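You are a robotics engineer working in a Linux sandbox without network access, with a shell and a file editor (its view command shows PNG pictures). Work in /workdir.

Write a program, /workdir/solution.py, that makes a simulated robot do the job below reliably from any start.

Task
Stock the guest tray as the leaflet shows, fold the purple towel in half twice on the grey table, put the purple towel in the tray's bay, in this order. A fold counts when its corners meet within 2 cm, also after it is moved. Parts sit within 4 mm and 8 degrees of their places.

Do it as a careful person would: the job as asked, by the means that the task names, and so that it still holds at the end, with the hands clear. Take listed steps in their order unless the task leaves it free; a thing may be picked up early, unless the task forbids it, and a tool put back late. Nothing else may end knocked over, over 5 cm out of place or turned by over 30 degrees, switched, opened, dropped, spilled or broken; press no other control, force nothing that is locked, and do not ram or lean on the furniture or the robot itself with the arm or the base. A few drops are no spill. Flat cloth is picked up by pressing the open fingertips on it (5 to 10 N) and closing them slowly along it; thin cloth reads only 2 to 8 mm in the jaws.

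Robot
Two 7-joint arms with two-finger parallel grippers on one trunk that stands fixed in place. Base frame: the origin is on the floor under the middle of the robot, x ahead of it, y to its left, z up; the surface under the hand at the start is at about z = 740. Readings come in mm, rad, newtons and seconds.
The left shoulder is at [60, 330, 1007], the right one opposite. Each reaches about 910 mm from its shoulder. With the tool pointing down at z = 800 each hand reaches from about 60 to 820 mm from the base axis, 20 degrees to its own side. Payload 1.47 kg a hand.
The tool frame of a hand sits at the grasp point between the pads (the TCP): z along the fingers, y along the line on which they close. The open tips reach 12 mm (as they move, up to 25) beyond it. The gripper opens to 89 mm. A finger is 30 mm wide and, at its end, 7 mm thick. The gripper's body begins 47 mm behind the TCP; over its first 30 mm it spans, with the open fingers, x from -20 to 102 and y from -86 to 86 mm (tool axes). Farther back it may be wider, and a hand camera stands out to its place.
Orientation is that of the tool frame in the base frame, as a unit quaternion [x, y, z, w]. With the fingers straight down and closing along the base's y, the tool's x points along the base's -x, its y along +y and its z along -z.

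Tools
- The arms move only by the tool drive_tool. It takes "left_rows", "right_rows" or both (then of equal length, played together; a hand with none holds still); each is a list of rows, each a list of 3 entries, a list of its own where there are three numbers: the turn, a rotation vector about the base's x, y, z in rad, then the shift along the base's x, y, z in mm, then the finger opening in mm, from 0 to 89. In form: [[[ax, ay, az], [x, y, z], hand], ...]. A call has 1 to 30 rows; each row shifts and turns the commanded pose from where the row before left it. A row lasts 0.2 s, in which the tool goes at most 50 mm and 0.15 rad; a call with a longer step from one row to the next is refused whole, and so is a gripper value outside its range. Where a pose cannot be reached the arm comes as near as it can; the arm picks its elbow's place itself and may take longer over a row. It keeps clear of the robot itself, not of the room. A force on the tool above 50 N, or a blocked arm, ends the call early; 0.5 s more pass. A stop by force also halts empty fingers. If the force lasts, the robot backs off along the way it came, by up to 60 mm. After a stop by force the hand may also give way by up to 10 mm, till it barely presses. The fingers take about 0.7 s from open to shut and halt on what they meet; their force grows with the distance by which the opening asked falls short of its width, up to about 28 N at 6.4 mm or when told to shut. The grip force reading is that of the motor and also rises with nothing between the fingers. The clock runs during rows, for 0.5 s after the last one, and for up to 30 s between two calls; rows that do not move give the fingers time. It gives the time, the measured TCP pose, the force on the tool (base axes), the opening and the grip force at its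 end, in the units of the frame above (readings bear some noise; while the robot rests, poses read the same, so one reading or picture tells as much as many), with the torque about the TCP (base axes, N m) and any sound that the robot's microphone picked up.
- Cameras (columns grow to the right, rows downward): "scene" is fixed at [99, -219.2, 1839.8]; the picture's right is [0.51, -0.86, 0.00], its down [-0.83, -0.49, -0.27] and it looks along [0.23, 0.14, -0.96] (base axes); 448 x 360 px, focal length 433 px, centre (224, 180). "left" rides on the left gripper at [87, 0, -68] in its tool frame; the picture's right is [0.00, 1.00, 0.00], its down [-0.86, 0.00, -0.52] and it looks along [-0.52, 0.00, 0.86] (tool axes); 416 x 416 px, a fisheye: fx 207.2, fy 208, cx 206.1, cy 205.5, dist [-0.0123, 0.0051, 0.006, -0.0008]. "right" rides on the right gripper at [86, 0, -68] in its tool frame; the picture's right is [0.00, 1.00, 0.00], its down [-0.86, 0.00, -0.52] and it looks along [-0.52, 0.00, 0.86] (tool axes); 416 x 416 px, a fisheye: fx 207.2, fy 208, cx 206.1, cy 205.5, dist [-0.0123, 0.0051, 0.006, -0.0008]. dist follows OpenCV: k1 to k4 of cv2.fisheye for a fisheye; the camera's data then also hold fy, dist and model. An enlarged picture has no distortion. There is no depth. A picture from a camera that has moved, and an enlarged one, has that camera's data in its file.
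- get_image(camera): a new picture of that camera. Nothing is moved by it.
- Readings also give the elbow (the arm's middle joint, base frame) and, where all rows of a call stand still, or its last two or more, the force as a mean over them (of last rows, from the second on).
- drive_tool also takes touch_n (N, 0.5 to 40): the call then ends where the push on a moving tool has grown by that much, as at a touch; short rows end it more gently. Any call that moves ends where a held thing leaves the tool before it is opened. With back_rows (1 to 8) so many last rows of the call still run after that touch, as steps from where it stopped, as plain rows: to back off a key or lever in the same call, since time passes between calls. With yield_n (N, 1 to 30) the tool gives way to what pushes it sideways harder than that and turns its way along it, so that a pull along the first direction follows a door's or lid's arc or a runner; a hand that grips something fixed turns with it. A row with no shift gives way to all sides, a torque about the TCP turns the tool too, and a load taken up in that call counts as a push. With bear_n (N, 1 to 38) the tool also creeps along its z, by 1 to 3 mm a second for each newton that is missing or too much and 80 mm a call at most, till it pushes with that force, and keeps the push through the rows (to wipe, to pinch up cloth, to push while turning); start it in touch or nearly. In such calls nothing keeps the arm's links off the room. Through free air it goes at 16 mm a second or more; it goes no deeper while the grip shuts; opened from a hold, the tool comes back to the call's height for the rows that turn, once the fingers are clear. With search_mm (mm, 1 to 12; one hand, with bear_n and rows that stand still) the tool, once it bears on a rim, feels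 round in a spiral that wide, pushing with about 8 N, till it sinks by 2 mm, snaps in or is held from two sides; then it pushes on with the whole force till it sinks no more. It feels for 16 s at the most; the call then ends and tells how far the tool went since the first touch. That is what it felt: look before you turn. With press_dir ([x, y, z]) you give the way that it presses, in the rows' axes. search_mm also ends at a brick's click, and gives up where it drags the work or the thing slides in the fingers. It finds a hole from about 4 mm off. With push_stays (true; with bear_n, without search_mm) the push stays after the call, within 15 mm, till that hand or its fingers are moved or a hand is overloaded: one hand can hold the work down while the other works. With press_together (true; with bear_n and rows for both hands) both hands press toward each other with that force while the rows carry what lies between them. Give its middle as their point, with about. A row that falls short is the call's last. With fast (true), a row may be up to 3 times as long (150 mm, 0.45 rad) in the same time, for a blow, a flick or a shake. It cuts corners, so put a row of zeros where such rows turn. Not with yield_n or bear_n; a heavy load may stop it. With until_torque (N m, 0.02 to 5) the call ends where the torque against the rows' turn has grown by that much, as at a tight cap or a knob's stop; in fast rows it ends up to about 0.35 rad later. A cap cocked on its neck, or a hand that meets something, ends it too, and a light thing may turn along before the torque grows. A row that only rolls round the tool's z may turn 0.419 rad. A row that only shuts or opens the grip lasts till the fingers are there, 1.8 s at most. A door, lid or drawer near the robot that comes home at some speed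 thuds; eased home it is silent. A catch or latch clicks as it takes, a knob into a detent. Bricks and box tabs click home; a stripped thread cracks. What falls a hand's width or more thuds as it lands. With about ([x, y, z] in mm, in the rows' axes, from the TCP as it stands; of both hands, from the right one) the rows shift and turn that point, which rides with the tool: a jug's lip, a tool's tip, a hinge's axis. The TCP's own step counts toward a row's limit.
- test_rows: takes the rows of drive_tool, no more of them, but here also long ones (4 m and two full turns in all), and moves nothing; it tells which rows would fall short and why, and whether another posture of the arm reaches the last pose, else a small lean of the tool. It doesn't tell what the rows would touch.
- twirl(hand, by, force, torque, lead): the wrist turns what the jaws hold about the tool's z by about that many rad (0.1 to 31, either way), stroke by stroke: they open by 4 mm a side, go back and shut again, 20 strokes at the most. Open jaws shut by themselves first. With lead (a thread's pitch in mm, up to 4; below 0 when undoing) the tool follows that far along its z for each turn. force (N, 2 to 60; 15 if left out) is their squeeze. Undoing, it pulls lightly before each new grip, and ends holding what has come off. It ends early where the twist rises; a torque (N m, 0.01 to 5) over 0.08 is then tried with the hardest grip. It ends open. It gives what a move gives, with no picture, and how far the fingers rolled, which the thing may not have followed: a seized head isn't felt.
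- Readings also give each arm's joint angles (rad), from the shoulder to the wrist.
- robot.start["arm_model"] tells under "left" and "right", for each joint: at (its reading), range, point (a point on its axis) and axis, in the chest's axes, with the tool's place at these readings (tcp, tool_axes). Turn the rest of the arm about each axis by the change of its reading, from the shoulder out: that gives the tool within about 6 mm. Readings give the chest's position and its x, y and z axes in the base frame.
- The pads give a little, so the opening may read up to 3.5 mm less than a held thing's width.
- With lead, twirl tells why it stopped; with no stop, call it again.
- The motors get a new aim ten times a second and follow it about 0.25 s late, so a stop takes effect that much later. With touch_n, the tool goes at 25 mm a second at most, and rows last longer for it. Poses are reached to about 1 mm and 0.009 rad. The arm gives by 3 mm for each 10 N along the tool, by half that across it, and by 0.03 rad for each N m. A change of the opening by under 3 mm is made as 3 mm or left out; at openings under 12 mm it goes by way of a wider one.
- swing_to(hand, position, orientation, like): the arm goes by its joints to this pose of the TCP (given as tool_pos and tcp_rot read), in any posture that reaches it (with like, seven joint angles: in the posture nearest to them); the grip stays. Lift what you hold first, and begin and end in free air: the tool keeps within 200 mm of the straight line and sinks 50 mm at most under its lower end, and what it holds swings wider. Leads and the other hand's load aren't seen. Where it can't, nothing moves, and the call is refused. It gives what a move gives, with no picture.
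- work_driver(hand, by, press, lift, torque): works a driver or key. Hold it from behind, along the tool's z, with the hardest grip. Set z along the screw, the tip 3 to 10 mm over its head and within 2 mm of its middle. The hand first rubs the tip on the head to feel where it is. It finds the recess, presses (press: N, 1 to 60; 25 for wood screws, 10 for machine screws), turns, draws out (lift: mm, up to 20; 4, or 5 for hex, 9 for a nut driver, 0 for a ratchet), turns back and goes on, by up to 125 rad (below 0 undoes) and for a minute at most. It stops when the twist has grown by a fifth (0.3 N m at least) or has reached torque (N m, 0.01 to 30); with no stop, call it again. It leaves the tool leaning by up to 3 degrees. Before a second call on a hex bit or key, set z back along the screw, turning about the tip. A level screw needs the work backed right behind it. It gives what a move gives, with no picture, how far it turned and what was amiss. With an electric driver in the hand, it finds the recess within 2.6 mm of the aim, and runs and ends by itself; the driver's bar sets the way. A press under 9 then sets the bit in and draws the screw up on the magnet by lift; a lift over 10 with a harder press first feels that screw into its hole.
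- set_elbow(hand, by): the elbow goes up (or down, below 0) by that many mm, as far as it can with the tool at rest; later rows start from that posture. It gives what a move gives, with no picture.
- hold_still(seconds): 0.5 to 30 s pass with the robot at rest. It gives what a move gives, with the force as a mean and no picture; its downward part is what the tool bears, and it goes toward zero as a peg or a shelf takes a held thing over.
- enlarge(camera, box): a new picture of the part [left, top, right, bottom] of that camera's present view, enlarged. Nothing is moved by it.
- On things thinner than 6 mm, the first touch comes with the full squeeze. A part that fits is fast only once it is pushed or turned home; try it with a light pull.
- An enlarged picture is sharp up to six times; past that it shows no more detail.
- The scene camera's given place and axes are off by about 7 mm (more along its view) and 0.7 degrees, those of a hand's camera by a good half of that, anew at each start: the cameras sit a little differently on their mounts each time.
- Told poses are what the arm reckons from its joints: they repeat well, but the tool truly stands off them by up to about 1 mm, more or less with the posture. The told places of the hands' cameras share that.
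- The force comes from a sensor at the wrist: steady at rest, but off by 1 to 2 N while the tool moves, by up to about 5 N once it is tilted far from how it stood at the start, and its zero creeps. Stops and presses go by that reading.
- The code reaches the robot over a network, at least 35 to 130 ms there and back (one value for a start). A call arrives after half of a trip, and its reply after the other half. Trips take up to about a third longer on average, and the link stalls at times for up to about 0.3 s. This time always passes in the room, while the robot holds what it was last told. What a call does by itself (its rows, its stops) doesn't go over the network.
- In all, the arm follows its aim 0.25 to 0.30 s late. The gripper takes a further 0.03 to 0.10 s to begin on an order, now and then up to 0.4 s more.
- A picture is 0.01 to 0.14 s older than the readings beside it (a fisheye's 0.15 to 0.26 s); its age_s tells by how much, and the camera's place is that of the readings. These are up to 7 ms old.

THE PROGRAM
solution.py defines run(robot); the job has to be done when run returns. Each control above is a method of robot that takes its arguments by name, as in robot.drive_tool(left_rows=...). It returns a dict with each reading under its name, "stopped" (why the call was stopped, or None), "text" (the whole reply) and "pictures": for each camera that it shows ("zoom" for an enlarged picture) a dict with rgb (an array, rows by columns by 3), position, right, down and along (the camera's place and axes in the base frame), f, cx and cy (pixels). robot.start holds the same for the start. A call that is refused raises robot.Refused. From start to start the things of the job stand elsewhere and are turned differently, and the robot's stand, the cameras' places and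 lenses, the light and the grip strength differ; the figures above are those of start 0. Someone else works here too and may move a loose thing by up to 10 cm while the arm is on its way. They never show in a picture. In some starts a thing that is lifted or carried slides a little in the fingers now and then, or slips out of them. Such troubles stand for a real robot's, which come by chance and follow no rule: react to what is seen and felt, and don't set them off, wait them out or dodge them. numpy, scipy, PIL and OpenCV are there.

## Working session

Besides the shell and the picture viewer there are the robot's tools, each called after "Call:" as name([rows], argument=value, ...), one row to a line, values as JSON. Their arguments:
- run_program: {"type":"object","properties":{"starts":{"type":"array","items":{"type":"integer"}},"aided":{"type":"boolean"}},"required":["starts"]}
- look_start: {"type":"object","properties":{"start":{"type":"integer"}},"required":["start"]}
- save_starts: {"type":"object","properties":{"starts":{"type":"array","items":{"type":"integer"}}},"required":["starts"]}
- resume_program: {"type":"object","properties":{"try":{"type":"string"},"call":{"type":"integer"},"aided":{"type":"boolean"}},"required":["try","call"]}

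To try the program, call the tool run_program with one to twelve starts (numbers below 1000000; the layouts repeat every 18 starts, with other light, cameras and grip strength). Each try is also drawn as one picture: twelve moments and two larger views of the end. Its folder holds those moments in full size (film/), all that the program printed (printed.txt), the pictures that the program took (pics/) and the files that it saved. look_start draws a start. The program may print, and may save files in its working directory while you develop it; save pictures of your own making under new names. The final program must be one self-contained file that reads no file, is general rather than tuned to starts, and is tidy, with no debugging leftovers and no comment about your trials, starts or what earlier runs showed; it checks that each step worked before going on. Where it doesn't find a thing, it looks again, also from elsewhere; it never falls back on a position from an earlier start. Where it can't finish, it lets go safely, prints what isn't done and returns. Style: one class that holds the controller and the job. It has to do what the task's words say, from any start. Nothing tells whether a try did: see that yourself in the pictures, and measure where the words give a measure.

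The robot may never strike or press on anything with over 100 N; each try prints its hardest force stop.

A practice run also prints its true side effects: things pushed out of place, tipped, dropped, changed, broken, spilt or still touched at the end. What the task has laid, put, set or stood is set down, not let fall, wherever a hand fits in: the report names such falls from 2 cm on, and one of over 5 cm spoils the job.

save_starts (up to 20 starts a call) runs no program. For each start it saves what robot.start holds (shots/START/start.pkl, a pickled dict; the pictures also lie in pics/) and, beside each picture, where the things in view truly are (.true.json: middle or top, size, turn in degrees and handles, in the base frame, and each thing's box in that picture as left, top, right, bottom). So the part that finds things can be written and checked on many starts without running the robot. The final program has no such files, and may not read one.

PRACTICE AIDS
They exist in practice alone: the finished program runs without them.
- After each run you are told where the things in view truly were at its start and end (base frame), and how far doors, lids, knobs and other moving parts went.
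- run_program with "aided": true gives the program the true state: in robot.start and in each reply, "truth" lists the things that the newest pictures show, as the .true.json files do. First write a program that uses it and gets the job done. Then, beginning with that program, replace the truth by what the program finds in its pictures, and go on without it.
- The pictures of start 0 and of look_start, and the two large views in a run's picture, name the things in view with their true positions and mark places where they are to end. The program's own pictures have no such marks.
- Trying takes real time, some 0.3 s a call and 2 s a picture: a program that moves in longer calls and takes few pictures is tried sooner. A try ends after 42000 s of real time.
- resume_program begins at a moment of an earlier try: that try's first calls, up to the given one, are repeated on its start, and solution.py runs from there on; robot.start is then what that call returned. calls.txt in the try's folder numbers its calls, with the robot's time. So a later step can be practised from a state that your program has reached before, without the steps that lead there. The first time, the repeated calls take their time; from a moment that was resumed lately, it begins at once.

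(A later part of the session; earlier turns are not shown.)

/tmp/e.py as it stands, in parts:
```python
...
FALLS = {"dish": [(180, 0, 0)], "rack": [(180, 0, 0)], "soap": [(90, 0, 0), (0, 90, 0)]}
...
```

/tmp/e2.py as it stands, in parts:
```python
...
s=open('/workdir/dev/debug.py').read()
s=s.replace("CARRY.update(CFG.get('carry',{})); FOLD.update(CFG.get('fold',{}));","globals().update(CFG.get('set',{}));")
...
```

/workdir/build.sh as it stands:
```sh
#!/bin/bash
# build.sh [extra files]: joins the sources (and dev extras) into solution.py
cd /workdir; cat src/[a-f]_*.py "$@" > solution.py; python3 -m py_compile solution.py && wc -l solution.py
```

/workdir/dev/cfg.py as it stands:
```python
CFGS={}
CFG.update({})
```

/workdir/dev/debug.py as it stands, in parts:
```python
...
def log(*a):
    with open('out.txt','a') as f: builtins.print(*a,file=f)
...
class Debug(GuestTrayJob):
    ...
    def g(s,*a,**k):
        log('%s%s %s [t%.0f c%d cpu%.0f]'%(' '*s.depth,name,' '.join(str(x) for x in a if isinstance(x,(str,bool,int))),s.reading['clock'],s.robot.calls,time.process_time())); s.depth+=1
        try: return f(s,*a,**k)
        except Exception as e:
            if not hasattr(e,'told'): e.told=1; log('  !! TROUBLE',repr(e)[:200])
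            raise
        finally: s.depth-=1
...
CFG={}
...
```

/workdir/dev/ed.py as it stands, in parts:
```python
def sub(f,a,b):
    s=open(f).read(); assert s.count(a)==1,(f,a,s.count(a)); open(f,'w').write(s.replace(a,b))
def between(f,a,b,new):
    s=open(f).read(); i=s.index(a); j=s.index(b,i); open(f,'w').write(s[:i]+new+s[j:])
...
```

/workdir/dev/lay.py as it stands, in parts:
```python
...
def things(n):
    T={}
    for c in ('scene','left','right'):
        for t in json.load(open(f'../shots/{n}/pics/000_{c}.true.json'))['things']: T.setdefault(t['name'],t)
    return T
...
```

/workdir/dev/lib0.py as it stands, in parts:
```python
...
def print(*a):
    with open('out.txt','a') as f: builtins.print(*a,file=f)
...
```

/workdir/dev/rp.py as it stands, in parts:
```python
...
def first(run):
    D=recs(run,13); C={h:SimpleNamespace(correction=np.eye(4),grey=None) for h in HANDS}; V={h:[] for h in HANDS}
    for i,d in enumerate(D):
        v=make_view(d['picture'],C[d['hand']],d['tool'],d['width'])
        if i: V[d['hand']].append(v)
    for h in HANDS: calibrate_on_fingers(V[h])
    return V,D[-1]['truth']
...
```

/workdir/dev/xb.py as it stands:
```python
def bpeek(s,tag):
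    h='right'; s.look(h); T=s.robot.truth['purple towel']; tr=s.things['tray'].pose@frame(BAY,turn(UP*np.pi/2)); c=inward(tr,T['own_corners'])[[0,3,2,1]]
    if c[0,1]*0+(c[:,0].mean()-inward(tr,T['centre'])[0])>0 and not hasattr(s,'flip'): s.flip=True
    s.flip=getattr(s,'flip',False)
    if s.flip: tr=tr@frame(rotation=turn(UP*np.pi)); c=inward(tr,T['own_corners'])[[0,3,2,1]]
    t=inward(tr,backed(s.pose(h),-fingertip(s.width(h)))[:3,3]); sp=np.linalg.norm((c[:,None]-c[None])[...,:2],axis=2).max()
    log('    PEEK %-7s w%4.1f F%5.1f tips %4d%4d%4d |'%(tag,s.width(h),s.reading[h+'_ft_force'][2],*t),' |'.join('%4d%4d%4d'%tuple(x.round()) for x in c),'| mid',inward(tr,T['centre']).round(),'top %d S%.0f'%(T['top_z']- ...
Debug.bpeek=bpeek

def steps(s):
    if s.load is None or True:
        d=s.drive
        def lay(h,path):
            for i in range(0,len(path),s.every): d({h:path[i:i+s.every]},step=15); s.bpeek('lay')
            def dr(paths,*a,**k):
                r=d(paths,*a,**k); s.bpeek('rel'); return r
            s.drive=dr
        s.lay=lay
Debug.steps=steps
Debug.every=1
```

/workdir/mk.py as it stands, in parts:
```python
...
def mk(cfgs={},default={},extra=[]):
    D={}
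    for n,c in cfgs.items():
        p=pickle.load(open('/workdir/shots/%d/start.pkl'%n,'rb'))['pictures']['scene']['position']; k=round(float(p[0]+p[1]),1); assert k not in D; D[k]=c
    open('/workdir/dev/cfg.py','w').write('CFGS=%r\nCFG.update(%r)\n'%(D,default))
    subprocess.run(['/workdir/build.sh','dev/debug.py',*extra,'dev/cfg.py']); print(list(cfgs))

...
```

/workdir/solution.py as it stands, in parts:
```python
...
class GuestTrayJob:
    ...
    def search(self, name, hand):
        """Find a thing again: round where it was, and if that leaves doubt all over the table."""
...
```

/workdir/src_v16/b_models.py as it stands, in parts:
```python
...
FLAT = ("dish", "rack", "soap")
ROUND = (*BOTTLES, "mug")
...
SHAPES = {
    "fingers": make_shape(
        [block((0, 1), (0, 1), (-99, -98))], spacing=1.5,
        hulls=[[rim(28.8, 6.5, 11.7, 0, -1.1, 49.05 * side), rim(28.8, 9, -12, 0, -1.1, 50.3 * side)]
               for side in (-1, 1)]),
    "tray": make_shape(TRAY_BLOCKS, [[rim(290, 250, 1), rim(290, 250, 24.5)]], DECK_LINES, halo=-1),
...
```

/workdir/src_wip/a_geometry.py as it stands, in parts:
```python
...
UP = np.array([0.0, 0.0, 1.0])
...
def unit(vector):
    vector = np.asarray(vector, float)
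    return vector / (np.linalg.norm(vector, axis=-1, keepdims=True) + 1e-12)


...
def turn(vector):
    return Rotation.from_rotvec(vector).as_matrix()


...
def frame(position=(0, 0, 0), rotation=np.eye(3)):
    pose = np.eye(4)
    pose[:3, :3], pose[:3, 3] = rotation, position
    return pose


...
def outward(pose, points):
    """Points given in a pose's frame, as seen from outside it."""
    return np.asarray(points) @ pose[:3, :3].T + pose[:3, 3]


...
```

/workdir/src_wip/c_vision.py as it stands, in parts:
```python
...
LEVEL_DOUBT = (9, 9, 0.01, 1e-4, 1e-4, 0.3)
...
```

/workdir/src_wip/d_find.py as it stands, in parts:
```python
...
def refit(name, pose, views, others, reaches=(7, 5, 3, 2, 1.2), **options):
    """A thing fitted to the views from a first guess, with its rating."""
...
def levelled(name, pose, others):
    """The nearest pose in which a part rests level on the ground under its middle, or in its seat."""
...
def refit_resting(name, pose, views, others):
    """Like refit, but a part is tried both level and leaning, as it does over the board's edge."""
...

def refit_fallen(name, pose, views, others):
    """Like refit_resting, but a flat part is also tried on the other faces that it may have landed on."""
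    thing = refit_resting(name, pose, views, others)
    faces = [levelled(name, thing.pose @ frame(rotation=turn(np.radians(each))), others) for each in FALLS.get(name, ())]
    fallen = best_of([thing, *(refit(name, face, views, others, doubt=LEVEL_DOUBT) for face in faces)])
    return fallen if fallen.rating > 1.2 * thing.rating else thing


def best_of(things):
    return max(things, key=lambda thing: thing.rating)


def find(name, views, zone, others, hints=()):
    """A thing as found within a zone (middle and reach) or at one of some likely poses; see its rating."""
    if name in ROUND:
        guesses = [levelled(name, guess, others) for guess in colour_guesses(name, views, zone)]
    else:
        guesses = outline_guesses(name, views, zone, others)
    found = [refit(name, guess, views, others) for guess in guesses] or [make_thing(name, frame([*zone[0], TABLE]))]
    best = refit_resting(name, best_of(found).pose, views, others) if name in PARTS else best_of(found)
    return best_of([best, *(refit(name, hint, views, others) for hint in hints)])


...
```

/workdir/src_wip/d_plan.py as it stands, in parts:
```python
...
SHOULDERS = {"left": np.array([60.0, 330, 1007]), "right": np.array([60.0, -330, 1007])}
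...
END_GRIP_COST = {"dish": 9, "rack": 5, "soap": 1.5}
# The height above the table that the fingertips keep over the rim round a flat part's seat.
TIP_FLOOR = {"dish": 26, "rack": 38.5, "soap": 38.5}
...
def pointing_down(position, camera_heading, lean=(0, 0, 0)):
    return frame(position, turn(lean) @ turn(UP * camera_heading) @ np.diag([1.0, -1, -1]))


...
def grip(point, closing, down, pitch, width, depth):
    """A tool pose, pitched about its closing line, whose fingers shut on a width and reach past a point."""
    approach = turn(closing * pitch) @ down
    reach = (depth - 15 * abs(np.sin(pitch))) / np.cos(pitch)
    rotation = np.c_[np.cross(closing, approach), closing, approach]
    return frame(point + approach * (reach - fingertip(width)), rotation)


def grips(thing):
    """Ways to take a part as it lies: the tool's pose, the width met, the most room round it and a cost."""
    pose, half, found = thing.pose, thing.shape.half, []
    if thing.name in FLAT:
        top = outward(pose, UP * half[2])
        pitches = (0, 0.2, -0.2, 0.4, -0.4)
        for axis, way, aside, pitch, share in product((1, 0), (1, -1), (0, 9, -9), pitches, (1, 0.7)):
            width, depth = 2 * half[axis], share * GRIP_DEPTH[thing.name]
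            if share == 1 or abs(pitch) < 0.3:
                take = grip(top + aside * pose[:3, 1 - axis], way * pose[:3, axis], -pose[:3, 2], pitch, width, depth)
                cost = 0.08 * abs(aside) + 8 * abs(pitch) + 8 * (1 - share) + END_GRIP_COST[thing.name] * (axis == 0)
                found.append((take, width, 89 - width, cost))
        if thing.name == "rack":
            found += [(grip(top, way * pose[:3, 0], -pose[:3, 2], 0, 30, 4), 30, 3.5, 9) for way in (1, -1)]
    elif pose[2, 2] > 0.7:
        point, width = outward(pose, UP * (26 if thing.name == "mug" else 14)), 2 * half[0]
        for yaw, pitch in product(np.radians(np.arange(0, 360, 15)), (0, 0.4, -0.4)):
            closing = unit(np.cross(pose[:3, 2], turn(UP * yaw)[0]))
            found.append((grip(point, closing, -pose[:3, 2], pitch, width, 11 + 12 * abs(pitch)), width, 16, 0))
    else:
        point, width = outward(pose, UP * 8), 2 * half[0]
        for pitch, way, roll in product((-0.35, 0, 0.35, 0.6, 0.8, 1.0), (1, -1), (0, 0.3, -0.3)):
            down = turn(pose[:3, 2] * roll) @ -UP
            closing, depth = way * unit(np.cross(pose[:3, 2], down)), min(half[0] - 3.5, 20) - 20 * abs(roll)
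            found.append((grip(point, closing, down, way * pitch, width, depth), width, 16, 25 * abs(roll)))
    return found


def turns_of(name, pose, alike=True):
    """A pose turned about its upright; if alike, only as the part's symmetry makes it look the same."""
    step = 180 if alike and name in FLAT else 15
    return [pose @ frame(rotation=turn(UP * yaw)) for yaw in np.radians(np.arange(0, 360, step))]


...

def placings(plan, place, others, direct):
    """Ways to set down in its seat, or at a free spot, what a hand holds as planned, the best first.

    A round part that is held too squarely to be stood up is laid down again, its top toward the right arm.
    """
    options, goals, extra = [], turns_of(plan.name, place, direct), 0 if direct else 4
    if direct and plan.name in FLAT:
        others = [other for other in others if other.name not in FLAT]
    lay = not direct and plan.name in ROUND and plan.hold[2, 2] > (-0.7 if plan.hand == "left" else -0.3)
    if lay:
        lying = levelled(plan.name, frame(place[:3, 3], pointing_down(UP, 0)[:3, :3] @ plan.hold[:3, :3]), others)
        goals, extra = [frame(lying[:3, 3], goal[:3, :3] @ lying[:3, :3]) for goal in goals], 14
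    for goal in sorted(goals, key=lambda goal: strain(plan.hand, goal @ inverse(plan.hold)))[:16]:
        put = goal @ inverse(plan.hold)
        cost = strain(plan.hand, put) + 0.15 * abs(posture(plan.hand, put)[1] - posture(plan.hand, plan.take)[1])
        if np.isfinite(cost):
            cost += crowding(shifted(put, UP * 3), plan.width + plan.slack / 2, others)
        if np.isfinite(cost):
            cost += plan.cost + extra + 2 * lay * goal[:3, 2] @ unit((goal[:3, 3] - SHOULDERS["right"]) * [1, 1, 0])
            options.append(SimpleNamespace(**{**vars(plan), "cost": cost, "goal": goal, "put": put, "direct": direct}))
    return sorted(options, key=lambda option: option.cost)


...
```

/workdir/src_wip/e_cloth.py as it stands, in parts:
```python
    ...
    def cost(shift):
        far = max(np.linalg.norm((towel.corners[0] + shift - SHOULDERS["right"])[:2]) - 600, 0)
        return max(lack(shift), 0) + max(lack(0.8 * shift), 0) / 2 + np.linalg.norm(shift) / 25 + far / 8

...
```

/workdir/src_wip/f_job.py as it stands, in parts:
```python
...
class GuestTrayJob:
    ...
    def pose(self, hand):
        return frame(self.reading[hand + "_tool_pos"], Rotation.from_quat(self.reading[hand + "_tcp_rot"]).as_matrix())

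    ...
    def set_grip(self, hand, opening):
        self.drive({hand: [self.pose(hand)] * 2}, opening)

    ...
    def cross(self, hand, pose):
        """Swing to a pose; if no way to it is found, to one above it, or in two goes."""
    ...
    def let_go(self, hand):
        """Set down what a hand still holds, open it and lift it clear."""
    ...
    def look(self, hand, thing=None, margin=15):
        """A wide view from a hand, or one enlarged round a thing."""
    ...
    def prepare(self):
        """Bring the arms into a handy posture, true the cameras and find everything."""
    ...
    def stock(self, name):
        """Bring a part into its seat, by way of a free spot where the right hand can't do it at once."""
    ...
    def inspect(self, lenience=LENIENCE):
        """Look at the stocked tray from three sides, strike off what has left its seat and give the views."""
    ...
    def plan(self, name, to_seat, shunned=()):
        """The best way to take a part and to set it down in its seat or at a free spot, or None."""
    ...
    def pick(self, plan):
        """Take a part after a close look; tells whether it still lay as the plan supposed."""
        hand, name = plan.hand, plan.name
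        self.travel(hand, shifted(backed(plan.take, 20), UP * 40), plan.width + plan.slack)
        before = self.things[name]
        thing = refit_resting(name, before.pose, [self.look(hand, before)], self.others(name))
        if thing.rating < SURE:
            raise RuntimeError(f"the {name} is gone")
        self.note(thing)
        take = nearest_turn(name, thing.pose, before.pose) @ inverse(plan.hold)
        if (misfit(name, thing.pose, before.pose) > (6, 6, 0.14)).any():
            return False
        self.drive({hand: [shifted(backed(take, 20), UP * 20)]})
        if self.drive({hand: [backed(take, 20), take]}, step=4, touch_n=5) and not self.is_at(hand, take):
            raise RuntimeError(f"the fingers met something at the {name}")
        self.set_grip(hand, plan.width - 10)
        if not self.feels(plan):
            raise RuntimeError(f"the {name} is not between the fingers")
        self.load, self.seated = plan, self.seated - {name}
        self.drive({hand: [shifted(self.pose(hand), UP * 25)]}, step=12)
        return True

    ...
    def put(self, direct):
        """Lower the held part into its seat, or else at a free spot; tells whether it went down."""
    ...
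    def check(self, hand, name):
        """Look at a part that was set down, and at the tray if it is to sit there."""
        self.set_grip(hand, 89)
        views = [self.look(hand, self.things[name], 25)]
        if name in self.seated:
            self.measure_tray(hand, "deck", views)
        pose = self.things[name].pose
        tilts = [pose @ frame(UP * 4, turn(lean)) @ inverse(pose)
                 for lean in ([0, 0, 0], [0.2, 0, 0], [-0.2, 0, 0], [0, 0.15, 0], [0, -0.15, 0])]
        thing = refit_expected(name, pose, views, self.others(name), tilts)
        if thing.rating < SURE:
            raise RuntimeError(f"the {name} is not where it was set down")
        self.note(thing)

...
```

```bash
cd /workdir; for r in $(ls runs | cut -d_ -f1 | sort -u); do d=$(ls -d runs/${r}_* | head -1); if grep -qs HALF runs/${r}_*/out.txt; then echo "$r $(grep -h 'NEAR_FOLD =\|LEFT_FOLD =' $d/solution.py | grep -v '^CFG' | tr -d ' \n' | cut -c1-150)"; fi; done; python3 - <<'E'
import sys,re,glob,numpy as np
np.set_printoptions(precision=0,suppress=True,linewidth=200)
for d in sorted(glob.glob('/workdir/runs/*_start*')):
    try: L=open(d+'/out.txt').read().split('\n')
    except: continue
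    H=[l for l in L if 'HALF' in l]; S=[l for l in L if 'SPREAD' in l and 'BAY' not in l]
    if H and S:
        h=np.array(re.findall(r'-?\d+\.?\d*',H[-1].split('HALF')[1]),float)
        if len(h)>4 and h[4]-h[1]>=11: print(d[14:],h,re.search(r'0,  0, ?\d+ (.*) top',S[0]).group(1),L[0][:140])
E
```

```text
023 
025 
026 
027 
028 
032 
040 
041 
046 
053 
054 
055 
056 
058 
059 
061 
063 
064 NEAR_FOLD={"left":((-35,-25,0),(43,-20.5,0)),"right":((-35,25,0),(43,37.5,0))}LEFT_FOLD=((75,50,0),(74,-44,0))
066 NEAR_FOLD={"left":((-35,-25,0),(43,-18.5,0)),"right":((-35,25,0),(39,40,0))}LEFT_FOLD=((75,50,0),(77.5,-43.5,0))
067 NEAR_FOLD={"left":((-35,-25,0),(43,-18.5,0)),"right":((-35,25,0),(39,40,0))}LEFT_FOLD=((75,50,0),(77.5,-43.5,0))
068 NEAR_FOLD={"left":((-35,-25,0),(43,-19.5,0)),"right":((-35,25,0),(40,39,0))}LEFT_FOLD=((75,50,0),(75.5,-45,0))
070 NEAR_FOLD={"left":((-35,-25,0),(43,-19.5,0)),"right":((-35,25,0),(40,39,0))}LEFT_FOLD=((75,50,0),(76.5,-44.5,0))
071 NEAR_FOLD={"left":((-35,-25,0),(43,-19,0)),"right":((-35,25,0),(39.5,39.5,0))}LEFT_FOLD=((75,50,0),(75.5,-44,0))
055_start1 [ 1.  1. 14. -3. 12. 13. 18.]  -1,  0, 9  -3,  5,14  -1, -7,27 CFG {'towel': 1, 'watch': 1, 'tag': 'b 37 54,38 .22 n7', 'c': {'ang': 37, 'a': 54, 'b': 38, 'o': 80, 'lean': 0.22, 'sq': 0, 'path': [(119.68
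055_start13 [ 8. -0. 16. -3. 20. 15. 25.]   4,  0, 9   1, -1,14   6, -2,28 CFG {'towel': 1, 'watch': 1, 'tag': 'a 20 58,30 .22 n14', 'c': {'ang': 20, 'a': 58, 'b': 30, 'o': 79, 'lean': 0.22, 'sq': 0, 'path': [(113.0
055_start14 [ 6. -0. 14. -2. 20. 16. 20.]   4,  0, 9   3,  5,14   1, -3,26 CFG {'towel': 1, 'watch': 1, 'tag': 'b 37 54,38 .22 n14', 'c': {'ang': 37, 'a': 54, 'b': 38, 'o': 80, 'lean': 0.22, 'sq': 0, 'path': [(119.6
055_start17 [ 8.  1. 13. -1. 22. 14. 21.]   6,  1, 9  -1, -1,14   0, -5,27 CFG {'towel': 1, 'watch': 1, 'tag': 'c 37 54,38 .3 n14', 'c': {'ang': 37, 'a': 54, 'b': 38, 'o': 82, 'lean': 0.3, 'sq': 0, 'path': [(119.684
055_start2 [ 2.  1. 13. -2. 15. 16. 20.]   1,  0, 9   3, 11,13   1,  0,27 CFG {'towel': 1, 'watch': 1, 'tag': 'c 37 54,38 .3 n7', 'c': {'ang': 37, 'a': 54, 'b': 38, 'o': 82, 'lean': 0.3, 'sq': 0, 'path': [(119.6847
055_start35 [ 4. -3. 14. -3. 20. 15. 30.]   2, -2, 9  -1, -6,14   1, -9,27 CFG {'towel': 1, 'watch': 1, 'tag': 'd 55 45,50 .22 n14', 'c': {'ang': 55, 'a': 45, 'b': 50, 'o': 81, 'lean': 0.22, 'sq': 0, 'path': [(110.7
056_start1 [ 3.  2. 14. -5. 15. 13. 19.]   0,  3, 9   4, 10,14   7, -2,27 CFG {}
056_start12 [ 4. -0. 14. -1. 13. 15. 19.]   3,  0, 8   7,  9,12   5, -2,27 CFG {}
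056_start13 [ 7.  2. 14. -2. 13. 11. 18.]   4,  1, 8   9, 10,14   8, -2,27 CFG {}
056_start16 [ 5.  1. 14. -2. 13. 10. 18.]   2,  1, 9   7,  9,14   7, -4,27 CFG {}
056_start4 [ -11. -125.   -8.   -9.  -28.  -13.   52.]   7,  0, 8   6,  9,13   6, -2,27 CFG {}
056_start5 [ 6.  2. 13. -3. 13. 13. 19.]   3,  2, 8   7,  9,14   6, -4,27 CFG {}
058_start0 [ 8. -4. 15. -3. 17. 14. 20.]   4, -2, 9   8, 10,13   7, -1,27 CFG {'towel': 1, 'tag': 'drag1 bear8', 'fold': {'drag': 1}, 'carry': {'bear': 8}}
058_start1 [ 3. -5. 14. -3. 13. 19. 24.]   2,  0, 9   9, 30, 3  10, 20,24 CFG {'towel': 1, 'tag': 'drag15 bear8', 'fold': {'drag': 15}, 'carry': {'bear': 8}}
058_start10 [ 2. -9. 14. -2. 16. 15. 29.]   0, -8,15   4,-61,16   0,-83,24 CFG {'towel': 1, 'tag': 'drag40 bear10', 'fold': {'drag': 40}, 'carry': {'bear': 10}}
058_start11 [ 4. -5. 13.  2. 16. 18. 22.]   1, -4, 9   7, 19, 7   3,  9,27 CFG {'towel': 1, 'tag': 'drag1 bear8', 'fold': {'drag': 1}, 'carry': {'bear': 8}}
058_start12 [ 7. -5. 15.  0. 15. 14. 25.]   4, -2, 8   8, 21, 9   6, 11,25 CFG {'towel': 1, 'tag': 'drag15 bear8', 'fold': {'drag': 15}, 'carry': {'bear': 8}}
058_start13 [ 6. -4. 15. -1. 16. 16. 22.]   2, -4, 9   6,  8,12   7,  0,27 CFG {'towel': 1, 'tag': 'drag40 bear8', 'fold': {'drag': 40}, 'carry': {'bear': 8}}
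058_start14 [ 7. -5. 16.  2. 15. 16. 21.]   4, -3, 9   8, 22, 8   3, 10,27 CFG {'towel': 1, 'tag': 'drag1 bear10', 'fold': {'drag': 1}, 'carry': {'bear': 10}}
058_start17 [ 8. -3. 14. -3. 16. 11. 20.]   7,  1, 8   5, 17,11   4,  9,26 CFG {'towel': 1, 'tag': 'drag15 bear10', 'fold': {'drag': 15}, 'carry': {'bear': 10}}
058_start2 [ 2. -8. 14. -2. 14. 13. 29.]   0, -6, 9   3, 19, 3   0,  7,26 CFG {'towel': 1, 'tag': 'drag40 bear8', 'fold': {'drag': 40}, 'carry': {'bear': 8}}
058_start3 [ 7. -3. 15. -2. 18. 15. 30.]   4, -2, 9   3,  3,14   7,  1,27 CFG {'towel': 1, 'tag': 'drag1 bear10', 'fold': {'drag': 1}, 'carry': {'bear': 10}}
058_start35 [ 4. -8. 14.  1. 12. 16. 20.]   1, -6, 9   8, 20, 6   3,  5,27 CFG {'towel': 1, 'tag': 'drag40 bear10', 'fold': {'drag': 40}, 'carry': {'bear': 10}}
058_start8 [ 2. -7. 15. -0. 13. 11. 23.]   0, -6, 9   3, 16,13   0,  2,26 CFG {'towel': 1, 'tag': 'drag15 bear10', 'fold': {'drag': 15}, 'carry': {'bear': 10}}
059_start0 [ 7.  2. 14. -1. 16. 14. 20.]   5,  3, 8   6,  6,13   4, -3,27 CFG {'towel': 1, 'tag': 'sq12', 'squeeze': 12}
059_start1 [ 2. -1. 14. -3. 17. 14. 21.]   0,  0, 9   0,  1,14   0, -9,28 CFG {'towel': 1, 'tag': 'sq12', 'squeeze': 12}
059_start10 [ 1. -4. 11. -0. 15. 13. 26.]   0, -3, 8  -2, 12,14  -6, -2,26 CFG {'towel': 1, 'tag': 'sq12', 'squeeze': 12}
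059_start11 [ 4. -2. 14.  1. 13. 15. 20.]   1, -1, 9   5,  7,13   4, -9,27 CFG {'towel': 1, 'tag': 'sq12 f70,-30', 'squeeze': 12, 'force': (70, -30)}
059_start12 [ 6.  3. 14. -2. 16. 16. 20.]   3,  3, 8   9,  9,12  10, -3,27 CFG {'towel': 1, 'tag': 'sq12', 'squeeze': 12}
059_start13 [10.  4. 12. -3. 19. 15. 19.]   9,  5, 8   6,  4,13   9,  2,28 CFG {'towel': 1, 'tag': 'sq14 f40,-45', 'squeeze': 14, 'force': (40, -45)}
059_start14 [ 6.  1. 14. -0. 13. 15. 19.]   3,  2, 8   6,  9,13   4, -5,27 CFG {'towel': 1, 'tag': 'sq12', 'squeeze': 12}
059_start17 [ 4. -0. 12. -1. 14. 13. 19.]   1, -1, 9   5,  5,14   3, -7,27 CFG {'towel': 1, 'tag': 'sq12 f50,0', 'squeeze': 12, 'force': (50, 0)}
059_start2 [ 1. -4. 12.  2. 13. 15. 20.]  -1, -3, 9   2, 10,11  -1, -2,27 CFG {'towel': 1, 'tag': 'sq14', 'squeeze': 14}
059_start3 [10.  3. 13. -4. 19. 13. 19.]   7,  3, 8   5,  5,14   8,  0,27 CFG {'towel': 1, 'tag': 'sq12 f45,30', 'squeeze': 12, 'force': (45, 30)}
059_start35 [ 5. -3. 13.  1. 14. 16. 21.]   2, -2, 9   4,  4,14   1, -9,27 CFG {'towel': 1, 'tag': 'sq14', 'squeeze': 14}
066_start45 [10.  7. 14. -2. 20. 14. 37.]  12, 25,13   9, 16,20  13, 17,30 CFG {'towel': 1}
067_start79 [ 6. 10. 10. -7. 21. 18. 21.]   4, 10, 6   2, 12,11  12,  7,28 CFG {}
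071_start132 [ 5.  6. 13. -8. 17. 17. 20.]   1,  6, 8   8, 14,12  17,  6,30 CFG {}
```

```bash
cd /workdir; python3 dev/fin.py 056 059 061 063 064 | cut -c1-170; for r in 056 059 061 063; do d=$(ls -d runs/${r}_* | head -1); grep -n "def fold_near" -A16 $d/solution.py | grep -n "near +\|far +\|turn_over\|release" | cut -c1-170 | head -5; grep -n "FOLD.* =\|_GRIP =\|_END =" $d/solution.py | cut -c1-170; done
```

```text
056_1    [ 3.  2. -5. 15.] [ 0.  3.  4. 10.  7. -2.] S12 [-1.  5.  3. 10. -2. -5.] S15.8 
056_4    [ -11. -125.   -9.  -28.] [ 7.  0.  6.  9.  6. -2.] S11 [ -6. 125.  -8. 126. -13.  98.] S126.3 
056_5    [ 6.  2. -3. 13.] [ 3.  2.  7.  9.  6. -4.] S13 [ 1.  5. -1.  7. -6. -8.] S15.8 
056_10   [2. 1. 0. 8.] [ 0.  0.  2. 15. -3.  5.] S15 [-12.  11. -19.  16. -26.   3.] S26.2 
056_12   [ 4. -0. -1. 13.] [ 3.  0.  7.  9.  5. -2.] S11 [  2.   5.   5.   9.  -6. -11.] S22.8 
056_13   [ 7.  2. -2. 13.] [ 4.  1.  9. 10.  8. -2.] S13 [ 2.  4.  3.  8. -6. -8.] S18.4 
056_16   [ 5.  1. -2. 13.] [ 2.  1.  7.  9.  7. -4.] S13 [  2.   4.   0.   8. -10. -18.] S27.9 
059_0    [ 7.  2. -1. 16.] [ 5.  3.  6.  6.  4. -3.] S9 [ 2. 10. -3.  7. -7. -3.] S15.8 {'towel': 1, 'tag': 'sq12', 'squeeze': 12}
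059_1    [ 2. -1. -3. 17.] [ 0.  0.  0.  1.  0. -9.] S10 [ -3.   4.  -9.   1. -14. -13.] S20.2 {'towel': 1, 'tag': 'sq12', 'squeeze': 12}
059_2    [ 1. -4.  2. 13.] [-1. -3.  2. 10. -1. -2.] S13 [ -4.   1.   0.   9.  -5. -10.] S19.6 {'towel': 1, 'tag': 'sq14', 'squeeze': 14}
059_3    [10.  3. -4. 19.] [7. 3. 5. 5. 8. 0.] S8 [-1. 12. -4.  8. -5.  1.] S12.0 {'towel': 1, 'tag': 'sq12 f45,30', 'squeeze': 12, 'force': (45, 30)}
059_8    [ 3. -4.  2.  4.] [ 0. -2.  3. 14. -3. -1.] S16 [ 0.  1.  3. 14. -5. -6.] S21.5 {'towel': 1, 'tag': 'sq14', 'squeeze': 14}
059_10   [ 1. -4. -0. 15.] [ 0. -3. -2. 12. -6. -2.] S15 [ -1.   0.  -7.  10. -15.  -8.] S19.7 {'towel': 1, 'tag': 'sq12', 'squeeze': 12}
059_11   [ 4. -2.  1. 13.] [ 1. -1.  5.  7.  4. -9.] S16 [  0.   3.   5.   7.  -4. -10.] S19.2 {'towel': 1, 'tag': 'sq12 f70,-30', 'squeeze': 12, 'force': (70, -30)}
059_12   [ 6.  3. -2. 16.] [ 3.  3.  9.  9. 10. -3.] S13 [-5.  9.  4. 14. -1. -1.] S15.8 {'towel': 1, 'tag': 'sq12', 'squeeze': 12}
059_13   [10.  4. -3. 19.] [9. 5. 6. 4. 9. 2.] S10 [  1.  13.  -8.   9. -12.   0.] S18.4 {'towel': 1, 'tag': 'sq14 f40,-45', 'squeeze': 14, 'force': (40, -45)}
059_14   [ 6.  1. -0. 13.] [ 3.  2.  6.  9.  4. -5.] S14 [-1.  6. -3.  7. -8. -8.] S15.8 {'towel': 1, 'tag': 'sq12', 'squeeze': 12}
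059_17   [ 4. -0. -1. 14.] [ 1. -1.  5.  5.  3. -7.] S12 [ 2.  5.  3.  7. -5. -8.] S17.0 {'towel': 1, 'tag': 'sq12 f50,0', 'squeeze': 12, 'force': (50, 0)}
059_35   [ 5. -3.  1. 14.] [ 2. -2.  4.  4.  1. -9.] S13 [  2.   2.   4.   3.  -8. -14.] S20.8 {'towel': 1, 'tag': 'sq14', 'squeeze': 14}
061_0    [ 7.  8. -6. 14.] [ 4.  7.  7. 14. 10.  4.] S16 [ 0. 13.  7. 14.  4.  7.] S15.7 {'tag': 'sq0', 'squeeze': 0}
061_2    [ 2.  6. -6.  9.] [ 0.  7. 10. 14. 10.  1.] S17 [-7.  9.  0. 12. -2. -1.] S13.2 {'tag': 'sq12'}
061_4    [10.  9.  1. 15.] [ 8.  8. 12. 15. 10.  7.] S19 [-2.  8.  0. 13. -3.  4.] S13.0 {'tag': 'sq12'}
061_6    [  5.  11. -12.  17.] [ 2. 11.  4. 19. 14. 15.] S21 [-1. 12. -3. 18.  2. 14.] S18.2 {'tag': 'sq0', 'squeeze': 0}
061_7    [ 6.  9. -7. 14.] [ 5.  9. 13. 16. 18.  8.] S21 [ 0. 12. 10. 17.  9. 14.] S19.7 {'tag': 'sq12'}
061_9    [ 5.  6. -3.  7.] [ 3.  6. 11. 12. 10. -1.] S16 [-2.  9.  6. 12.  1.  0.] S13.4 {'tag': 'sq12'}
061_11   [ 4.  8. -7. 12.] [ 2.  8.  7. 16. 10.  5.] S17 [-4. 12.  0. 17. -6.  1.] S17.1 {'tag': 'sq0', 'squeeze': 0}
061_15   [ 4.  5. -2. 11.] [ 2.  6. 11. 11.  8. -2.] S16 [ 1.  9. 10. 10.  1. -5.] S17.5 {'tag': 'sq0', 'squeeze': 0}
061_17   [ 5.  8. -8. 14.] [ 3.  8.  9. 14. 14.  4.] S17 [ 3. 14.  5. 16.  3.  7.] S16.8 {'tag': 'sq12'}
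063_37   [ 4.  4. -5. 12.] [ 2.  4.  6.  9.  7. -4.] S13 [-3.  8.  0. 11. -4. -4.] S15.5 
063_39   [ 6.  8. -6. 14.] [ 5.  8.  2. 12.  6.  2.] S12 [ 3. 11.  3. 14. -1.  3.] S14.3 
063_42   [ 4.  5. -5. 13.] [ 2.  5.  4. 10.  7. -2.] S12 [-7.  9. -5. 11. -9. -4.] S15.5 
063_43   [ 7.  5. -4. 14.] [ 4.  5.  8. 11. 10. -1.] S14 [-2.  9.  5. 12.  0.  1.] S13.0 
063_44   [ 2.  4. -3. 10.] [ 0.  3.  4.  8.  4. -6.] S14 [-4.  8. -1.  9. -5. -4.] S13.6 
063_45   [ 4.  4. -3.  9.] [ 2.  4.  3.  9.  2. -5.] S14 [ 1.  7. -1.  9. -8. -7.] S17.5 
063_46   [ 2.  2. -0. 10.] [ 0.  1.  3. 19.  0.  3.] S19 [ 0.  3.  3. 18. -6.  3.] S18.2 
063_48   [ 5.  7. -8. 13.] [ 3.  7.  4. 12.  8.  0.] S13 [ 2.  9.  4. 12. -5. -2.] S16.6 
063_49   [ 5.  7. -5. 10.] [ 5.  5.  8. 14.  6.  0.] S16 [ 7.  9.  5. 13. -3. -1.] S16.1 
063_50   [ 4.  5. -4. 15.] [ 2.  5.  5. 10.  7. -3.] S13 [-5.  9. -5. 10. -6. -4.] S14.0 
063_52   [ 2.  5. -5. 11.] [ 0.  5.  6. 15.  5.  1.] S16 [ 1. 10.  4. 18. -2.  2.] S18.4 
064_54   [ 3.  3. -3. 11.] [ 2.  2.  2. 14.  0.  0.] S14 [ 2.  6. -1. 12. -8. -2.] S15.7 
064_55   [ 2.  5. -6. 13.] [ 0.  5.  2. 12.  7.  0.] S13 [ 0. 10.  0. 10. -5. -2.] S13.0 
064_56   [ 1.  5. -3. 12.] [ 0.  4.  0.  9.  0. -4.] S13 [  1.   5.  -1.   7. -10.  -9.] S18.4 
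064_59   [ 3.  4. -4. 12.] [ 3.  3.  4. 10.  3. -3.] S13 [ 0.  8.  2. 13. -5. -3.] S17.5 
064_60   [ 4.  6. -6. 16.] [ 1.  6.  6. 11. 10.  1.] S13 [-5. 10. -1. 15. -7.  1.] S15.2 
064_61   [ 7.  8. -4. 13.] [ 6.  8.  7. 12.  8.  1.] S14 [ 4. 12.  1. 14. -3.  4.] S14.0 
064_62   [ 6.  5.  1. 14.] [ 3.  5.  4.  7.  4. -5.] S12 [ 0. 10.  1. 10. -7. -6.] S17.9 
064_65   [ 2.  2. -2.  9.] [ 0.  0.  2. 14.  0.  0.] S14 [  1.   5.   0.  14. -10.  -3.] S19.7 
064_67   [ 3.  2. -3. 10.] [ 1.  1.  5. 17.  1.  2.] S18 [ 2.  6.  5. 14. -5. -4.] S20.6 
064_69   [ 2.  2. -1.  8.] [ 0.  2.  5.  9.  1. -7.] S16 [-1.  4.  1.  9. -7. -9.] S19.7 
064_233  [ 3.  8. -7. 12.] [ 2.  6.  0. 12.  5.  1.] S12 [ 0.  9. -2. 13. -6.  0.] S13.6 
half [ 4.1  1.1 -3.3 11.9] [ 3.1 18.4  3.   6.4]
post [ 2.4  3.5  5.3 10.9  5.5 -0.9] [2.3 3.3 3.2 3.8 4.7 4.4]
final [-0.7 10.   0.4 13.5 -5.4 -0.8] [ 3.3 16.8  5.  16.5  5.4 15.4]
final spread mean 19.4 sd 15.6 max 126.3  post 14.2
8:1528-        self.turn_over({"left": (at_height(near_left - (25 - FOLD["shift"] + FOLD["narrow"]) * left + 43 * ahead, 17), -1),
11:1531-        self.release({"left": 1, "right": -1}, ahead, 0.1, 47, 7)
925:FOLD = dict(reach=50, more=13, ahead=0, drag=40, shift=9, narrow=9)
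8:1593-        self.turn_over({"left": (at_height(near_left - (25 - FOLD["shift"] + FOLD["narrow"]) * left + 43 * ahead, 17), -1),
11:1596-        self.release({"left": 1, "right": -1}, ahead, 0.1, 47, 7)
928:FOLD = dict(reach=50, more=7, ahead=0, shift=8, narrow=11, bear=4)
10:1592-        self.turn_over({"left": (at_height(near_left - (25 - FOLD["shift"] + FOLD["narrow"]) * left + 43 * ahead, 17), -1),
13:1595-        self.release({"left": 1, "right": -1}, ahead, 0.1, 47, 7)
930:FOLD = dict(reach=50, more=7, ahead=2, shift=10, narrow=3)
10:1611-        self.turn_over({"left": (at_height(near_left - (25 - FOLD["shift"] + FOLD["narrow"]) * left + 43 * ahead, 17), -1),
13:1614-        self.release({"left": 1, "right": -1}, ahead, 0.1, 47, 7)
959:FOLD = dict(reach=50, more=6, ahead=-1, shift=8.5, narrow=4)
```

```bash
cd /workdir; cat dev/ed.py; python3 - <<'E'
exec(open('/workdir/dev/ed.py').read())
between(D,'def refit_fallen','def best_of','''def overturned(thing):
    return thing.name in FLAT and thing.pose[2, 2] < 0.7


def refit_fallen(name, pose, views, others):
    """Like refit_resting, but a flat part is also tried on the other faces that it may have landed on."""
    tries = [refit_resting(name, pose, views, others)]
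    for fall in FALLS.get(name, ()):
        face = levelled(name, tries[0].pose @ frame(rotation=turn(np.radians(fall))), others)
        tries.append(refit(name, face, views, others, doubt=LEVEL_DOUBT))
    return max(tries, key=lambda thing: thing.rating * (0.85 if overturned(thing) else 1))


''')
sub(D,'best = refit_resting(name, best_of(found).pose','best = refit_fallen(name, best_of(found).pose')
sub(P,'''    if thing.name in FLAT:
        top = outward''','''    if overturned(thing):
        upmost = np.abs(pose[2, :3]).argmax()
        axis, down = int(upmost != 1), -pose[:3, upmost] * np.sign(pose[2, upmost])
        width, depth = 2 * half[axis], min(2 * half[upmost] - 1.2, 20)
        for closing, pitch in product((pose[:3, axis], -pose[:3, axis]), (0, TOPPLING[thing.name][0])):
            point = pose[:3, 3] - down * half[upmost] - 15 * pitch * np.cross(closing, down)
            found.append((grip(point, closing, down, pitch, width, depth), width, 16, 0))
    elif thing.name in FLAT:
        top = outward''')
sub(P,'''# The height above the table that the fingertips keep''','''# How far the tool leans back to take an overturned part, and forward to let it topple onto its right face.
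TOPPLING = {"dish": (0.95, 0.95), "rack": (0.95, 0.95), "soap": (0, 0.6)}
# The height above the table that the fingertips keep''')
between(P,'def placings','    for goal in sorted(goals','''def stopover(plan, spot, others):
    """The pose in which to set down at a free spot what a hand holds as planned, and its cost.

    An overturned part is tipped until it topples. A part that is held too squarely to be righted is laid down again.
    """
    name, (x, y, z), half = plan.name, spot[:3, 3], SHAPES[plan.name].half
    if plan.hold[2, 2] < (-0.3 if name in ROUND and plan.hand == "right" else -0.7):
        return spot, 4
    if name in FLAT:
        tipped = (pointing_down(UP, 0, (0, TOPPLING[name][1], 0)) @ plan.hold)[:3, :3]
        if name == "soap" or tipped[2, 2] > 0.15:
            return frame((x, y, z - half[2] + np.abs(tipped[2]) @ half), tipped), 4
    return levelled(name, frame((x, y, z), (pointing_down(UP, 0) @ plan.hold)[:3, :3]), others), 14


def placings(plan, place, others, direct):
    """Ways to set down in its seat, or at a free spot, what a hand holds as planned, the best first."""
    options, (place, extra) = [], (place, 0) if direct else stopover(plan, place, others)
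    goals = turns_of(plan.name, place, direct)
    if direct and plan.name in FLAT:
        others = [other for other in others if other.name not in FLAT]
''')
sub(P,'''            cost += plan.cost + extra + 2 * lay * goal[:3, 2] @ unit((goal[:3, 3] - SHOULDERS["right"]) * [1, 1, 0])
''','''            # A lying part is easiest to stand up if its top points toward the right arm.
            cost += plan.cost + extra + 2 * goal[:2, 2] @ unit((goal[:3, 3] - SHOULDERS["right"])[:2])
''')
sub(P,'''    return [pose @ frame(rotation=turn(UP * yaw)) for yaw in np.radians(np.arange(0, 360, step))]''',
'''    spins = [turn(UP * yaw) for yaw in np.radians(np.arange(0, 360, step))]
    return [frame(pose[:3, 3], pose[:3, :3] @ spin if alike else spin @ pose[:3, :3]) for spin in spins]''')
sub(P,'''"""A pose turned about its upright; if alike, only as the part's symmetry makes it look the same."""''','''"""A pose turned about the vertical or, if alike, as the part's symmetry makes it look the same."""''')
sub(F,'thing = refit_resting(name, before.pose, [self.look','thing = refit_fallen(name, before.pose, [self.look')
sub(F,'''        self.set_grip(hand, 89)
        views = [self.look(hand, self.things[name], 25)]''','''        self.set_grip(hand, 89)
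        if overturned(self.things[name]):
            return self.search(name, hand)
        views = [self.look(hand, self.things[name], 25)]''')
E
grep -n "def placings" -A22 src/d_plan.py; awk 'length>120' src/*.py
```

```text
def sub(f,a,b):
    s=open(f).read(); assert s.count(a)==1,(f,a,s.count(a)); open(f,'w').write(s.replace(a,b))
def between(f,a,b,new):
    s=open(f).read(); i=s.index(a); j=s.index(b,i); open(f,'w').write(s[:i]+new+s[j:])
A,B,C,D,P,E,F=['/workdir/src/'+n+'.py' for n in 'a_geometry b_models c_vision d_find d_plan e_cloth f_job'.split()]
246:def placings(plan, place, others, direct):
247-    """Ways to set down in its seat, or at a free spot, what a hand holds as planned, the best first."""
248-    options, (place, extra) = [], (place, 0) if direct else stopover(plan, place, others)
249-    goals = turns_of(plan.name, place, direct)
250-    if direct and plan.name in FLAT:
251-        others = [other for other in others if other.name not in FLAT]
252-    for goal in sorted(goals, key=lambda goal: strain(plan.hand, goal @ inverse(plan.hold)))[:16]:
253-        put = goal @ inverse(plan.hold)
254-        cost = strain(plan.hand, put) + 0.15 * abs(posture(plan.hand, put)[1] - posture(plan.hand, plan.take)[1])
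255-        if np.isfinite(cost):
256-            cost += crowding(shifted(put, UP * 3), plan.width + plan.slack / 2, others)
257-        if np.isfinite(cost):
258-            # A lying part is easiest to stand up if its top points toward the right arm.
259-            cost += plan.cost + extra + 2 * goal[:2, 2] @ unit((goal[:3, 3] - SHOULDERS["right"])[:2])
260-            options.append(SimpleNamespace(**{**vars(plan), "cost": cost, "goal": goal, "put": put, "direct": direct}))
261-    return sorted(options, key=lambda option: option.cost)
262-
263-
264-def takings(hand, thing, others, failed):
265-    """Ways for a hand to take a part, the best first; tool poses that have failed before count against theirs."""
266-    options, grounds = [], [other for other in others if other.name in GROUNDS]
267-    for take, width, room, cost in grips(thing):
268-        cost += strain(hand, take)
```

```bash
cd /workdir; python3 - <<'E'
exec(open('/workdir/dev/ed.py').read())
sub(P,'(-0.3 if name in ROUND and plan.hand == "right" else -0.7)','(-0.7 if name in ROUND and plan.hand == "left" else -0.3)')
E
cat > dev/xf.py <<'E'
def flip(s):
    s.prepare(); g=globals(); FL=frame(rotation=turn([np.pi,0,0]))
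    for name in CFG['flip']:
        keep={k:g[k] for k in ('refit_fallen','refit_held','grips','stopover')}
        def wrapf(f):
            def h(n,pose,*a):
                t=f(n,pose@FL,*a); t.pose=t.pose@FL; return t
            return h
        def edge(plan,spot,others):
            if plan.hold[2,2]<-0.8: return spot,14
            return levelled(name,frame(spot[:3,3],(pointing_down(UP,0,(0,.62,0))@plan.hold)[:3,:3]),others),0
        if name=='soap':
            g['grips']=lambda t:keep['grips'](t)+[(grip(outward(t.pose,UP*13),w*t.pose[:3,0],-UP,.95,62,22),62,16,0) for w in(1,-1)]; g['stopover']=edge
        else:
            g['refit_fallen']=wrapf(refit_resting); g['refit_held']=wrapf(keep['refit_held']); s.things[name].pose=s.things[name].pose@FL
        log('FLIPPING',name)
        for _ in range(4):
            try:
                plan=s.plan(name,False)
                if plan and s.pick(plan):
                    s.put(False)
                    if abs(s.things[name].pose[2,2])<0.8: break
            except s.troubles: s.let_go(plan.hand); break
        g.update(keep)
        if name!='soap': s.things[name].pose=levelled(name,frame(s.things[name].pose[:3,3]),s.others(name))
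        log('FLIPPED',name)
        try: s.search(name,'right')
        except s.troubles: pass
    for name in FLAT:
        try: s.stock(name)
        except s.troubles: pass
    s.inspect()
Debug.flip=flip
E
python3 - <<'E'
import mk
mk.mk({300:dict(flip=['rack']),301:dict(flip=['dish']),302:dict(flip=['soap']),303:dict(flip=['rack']),305:dict(flip=['dish']),306:dict(flip=['soap'])},dict(xp='flip'),['dev/xf.py'])
E
```

```text
2013 solution.py
[300, 301, 302, 303, 305, 306]
```

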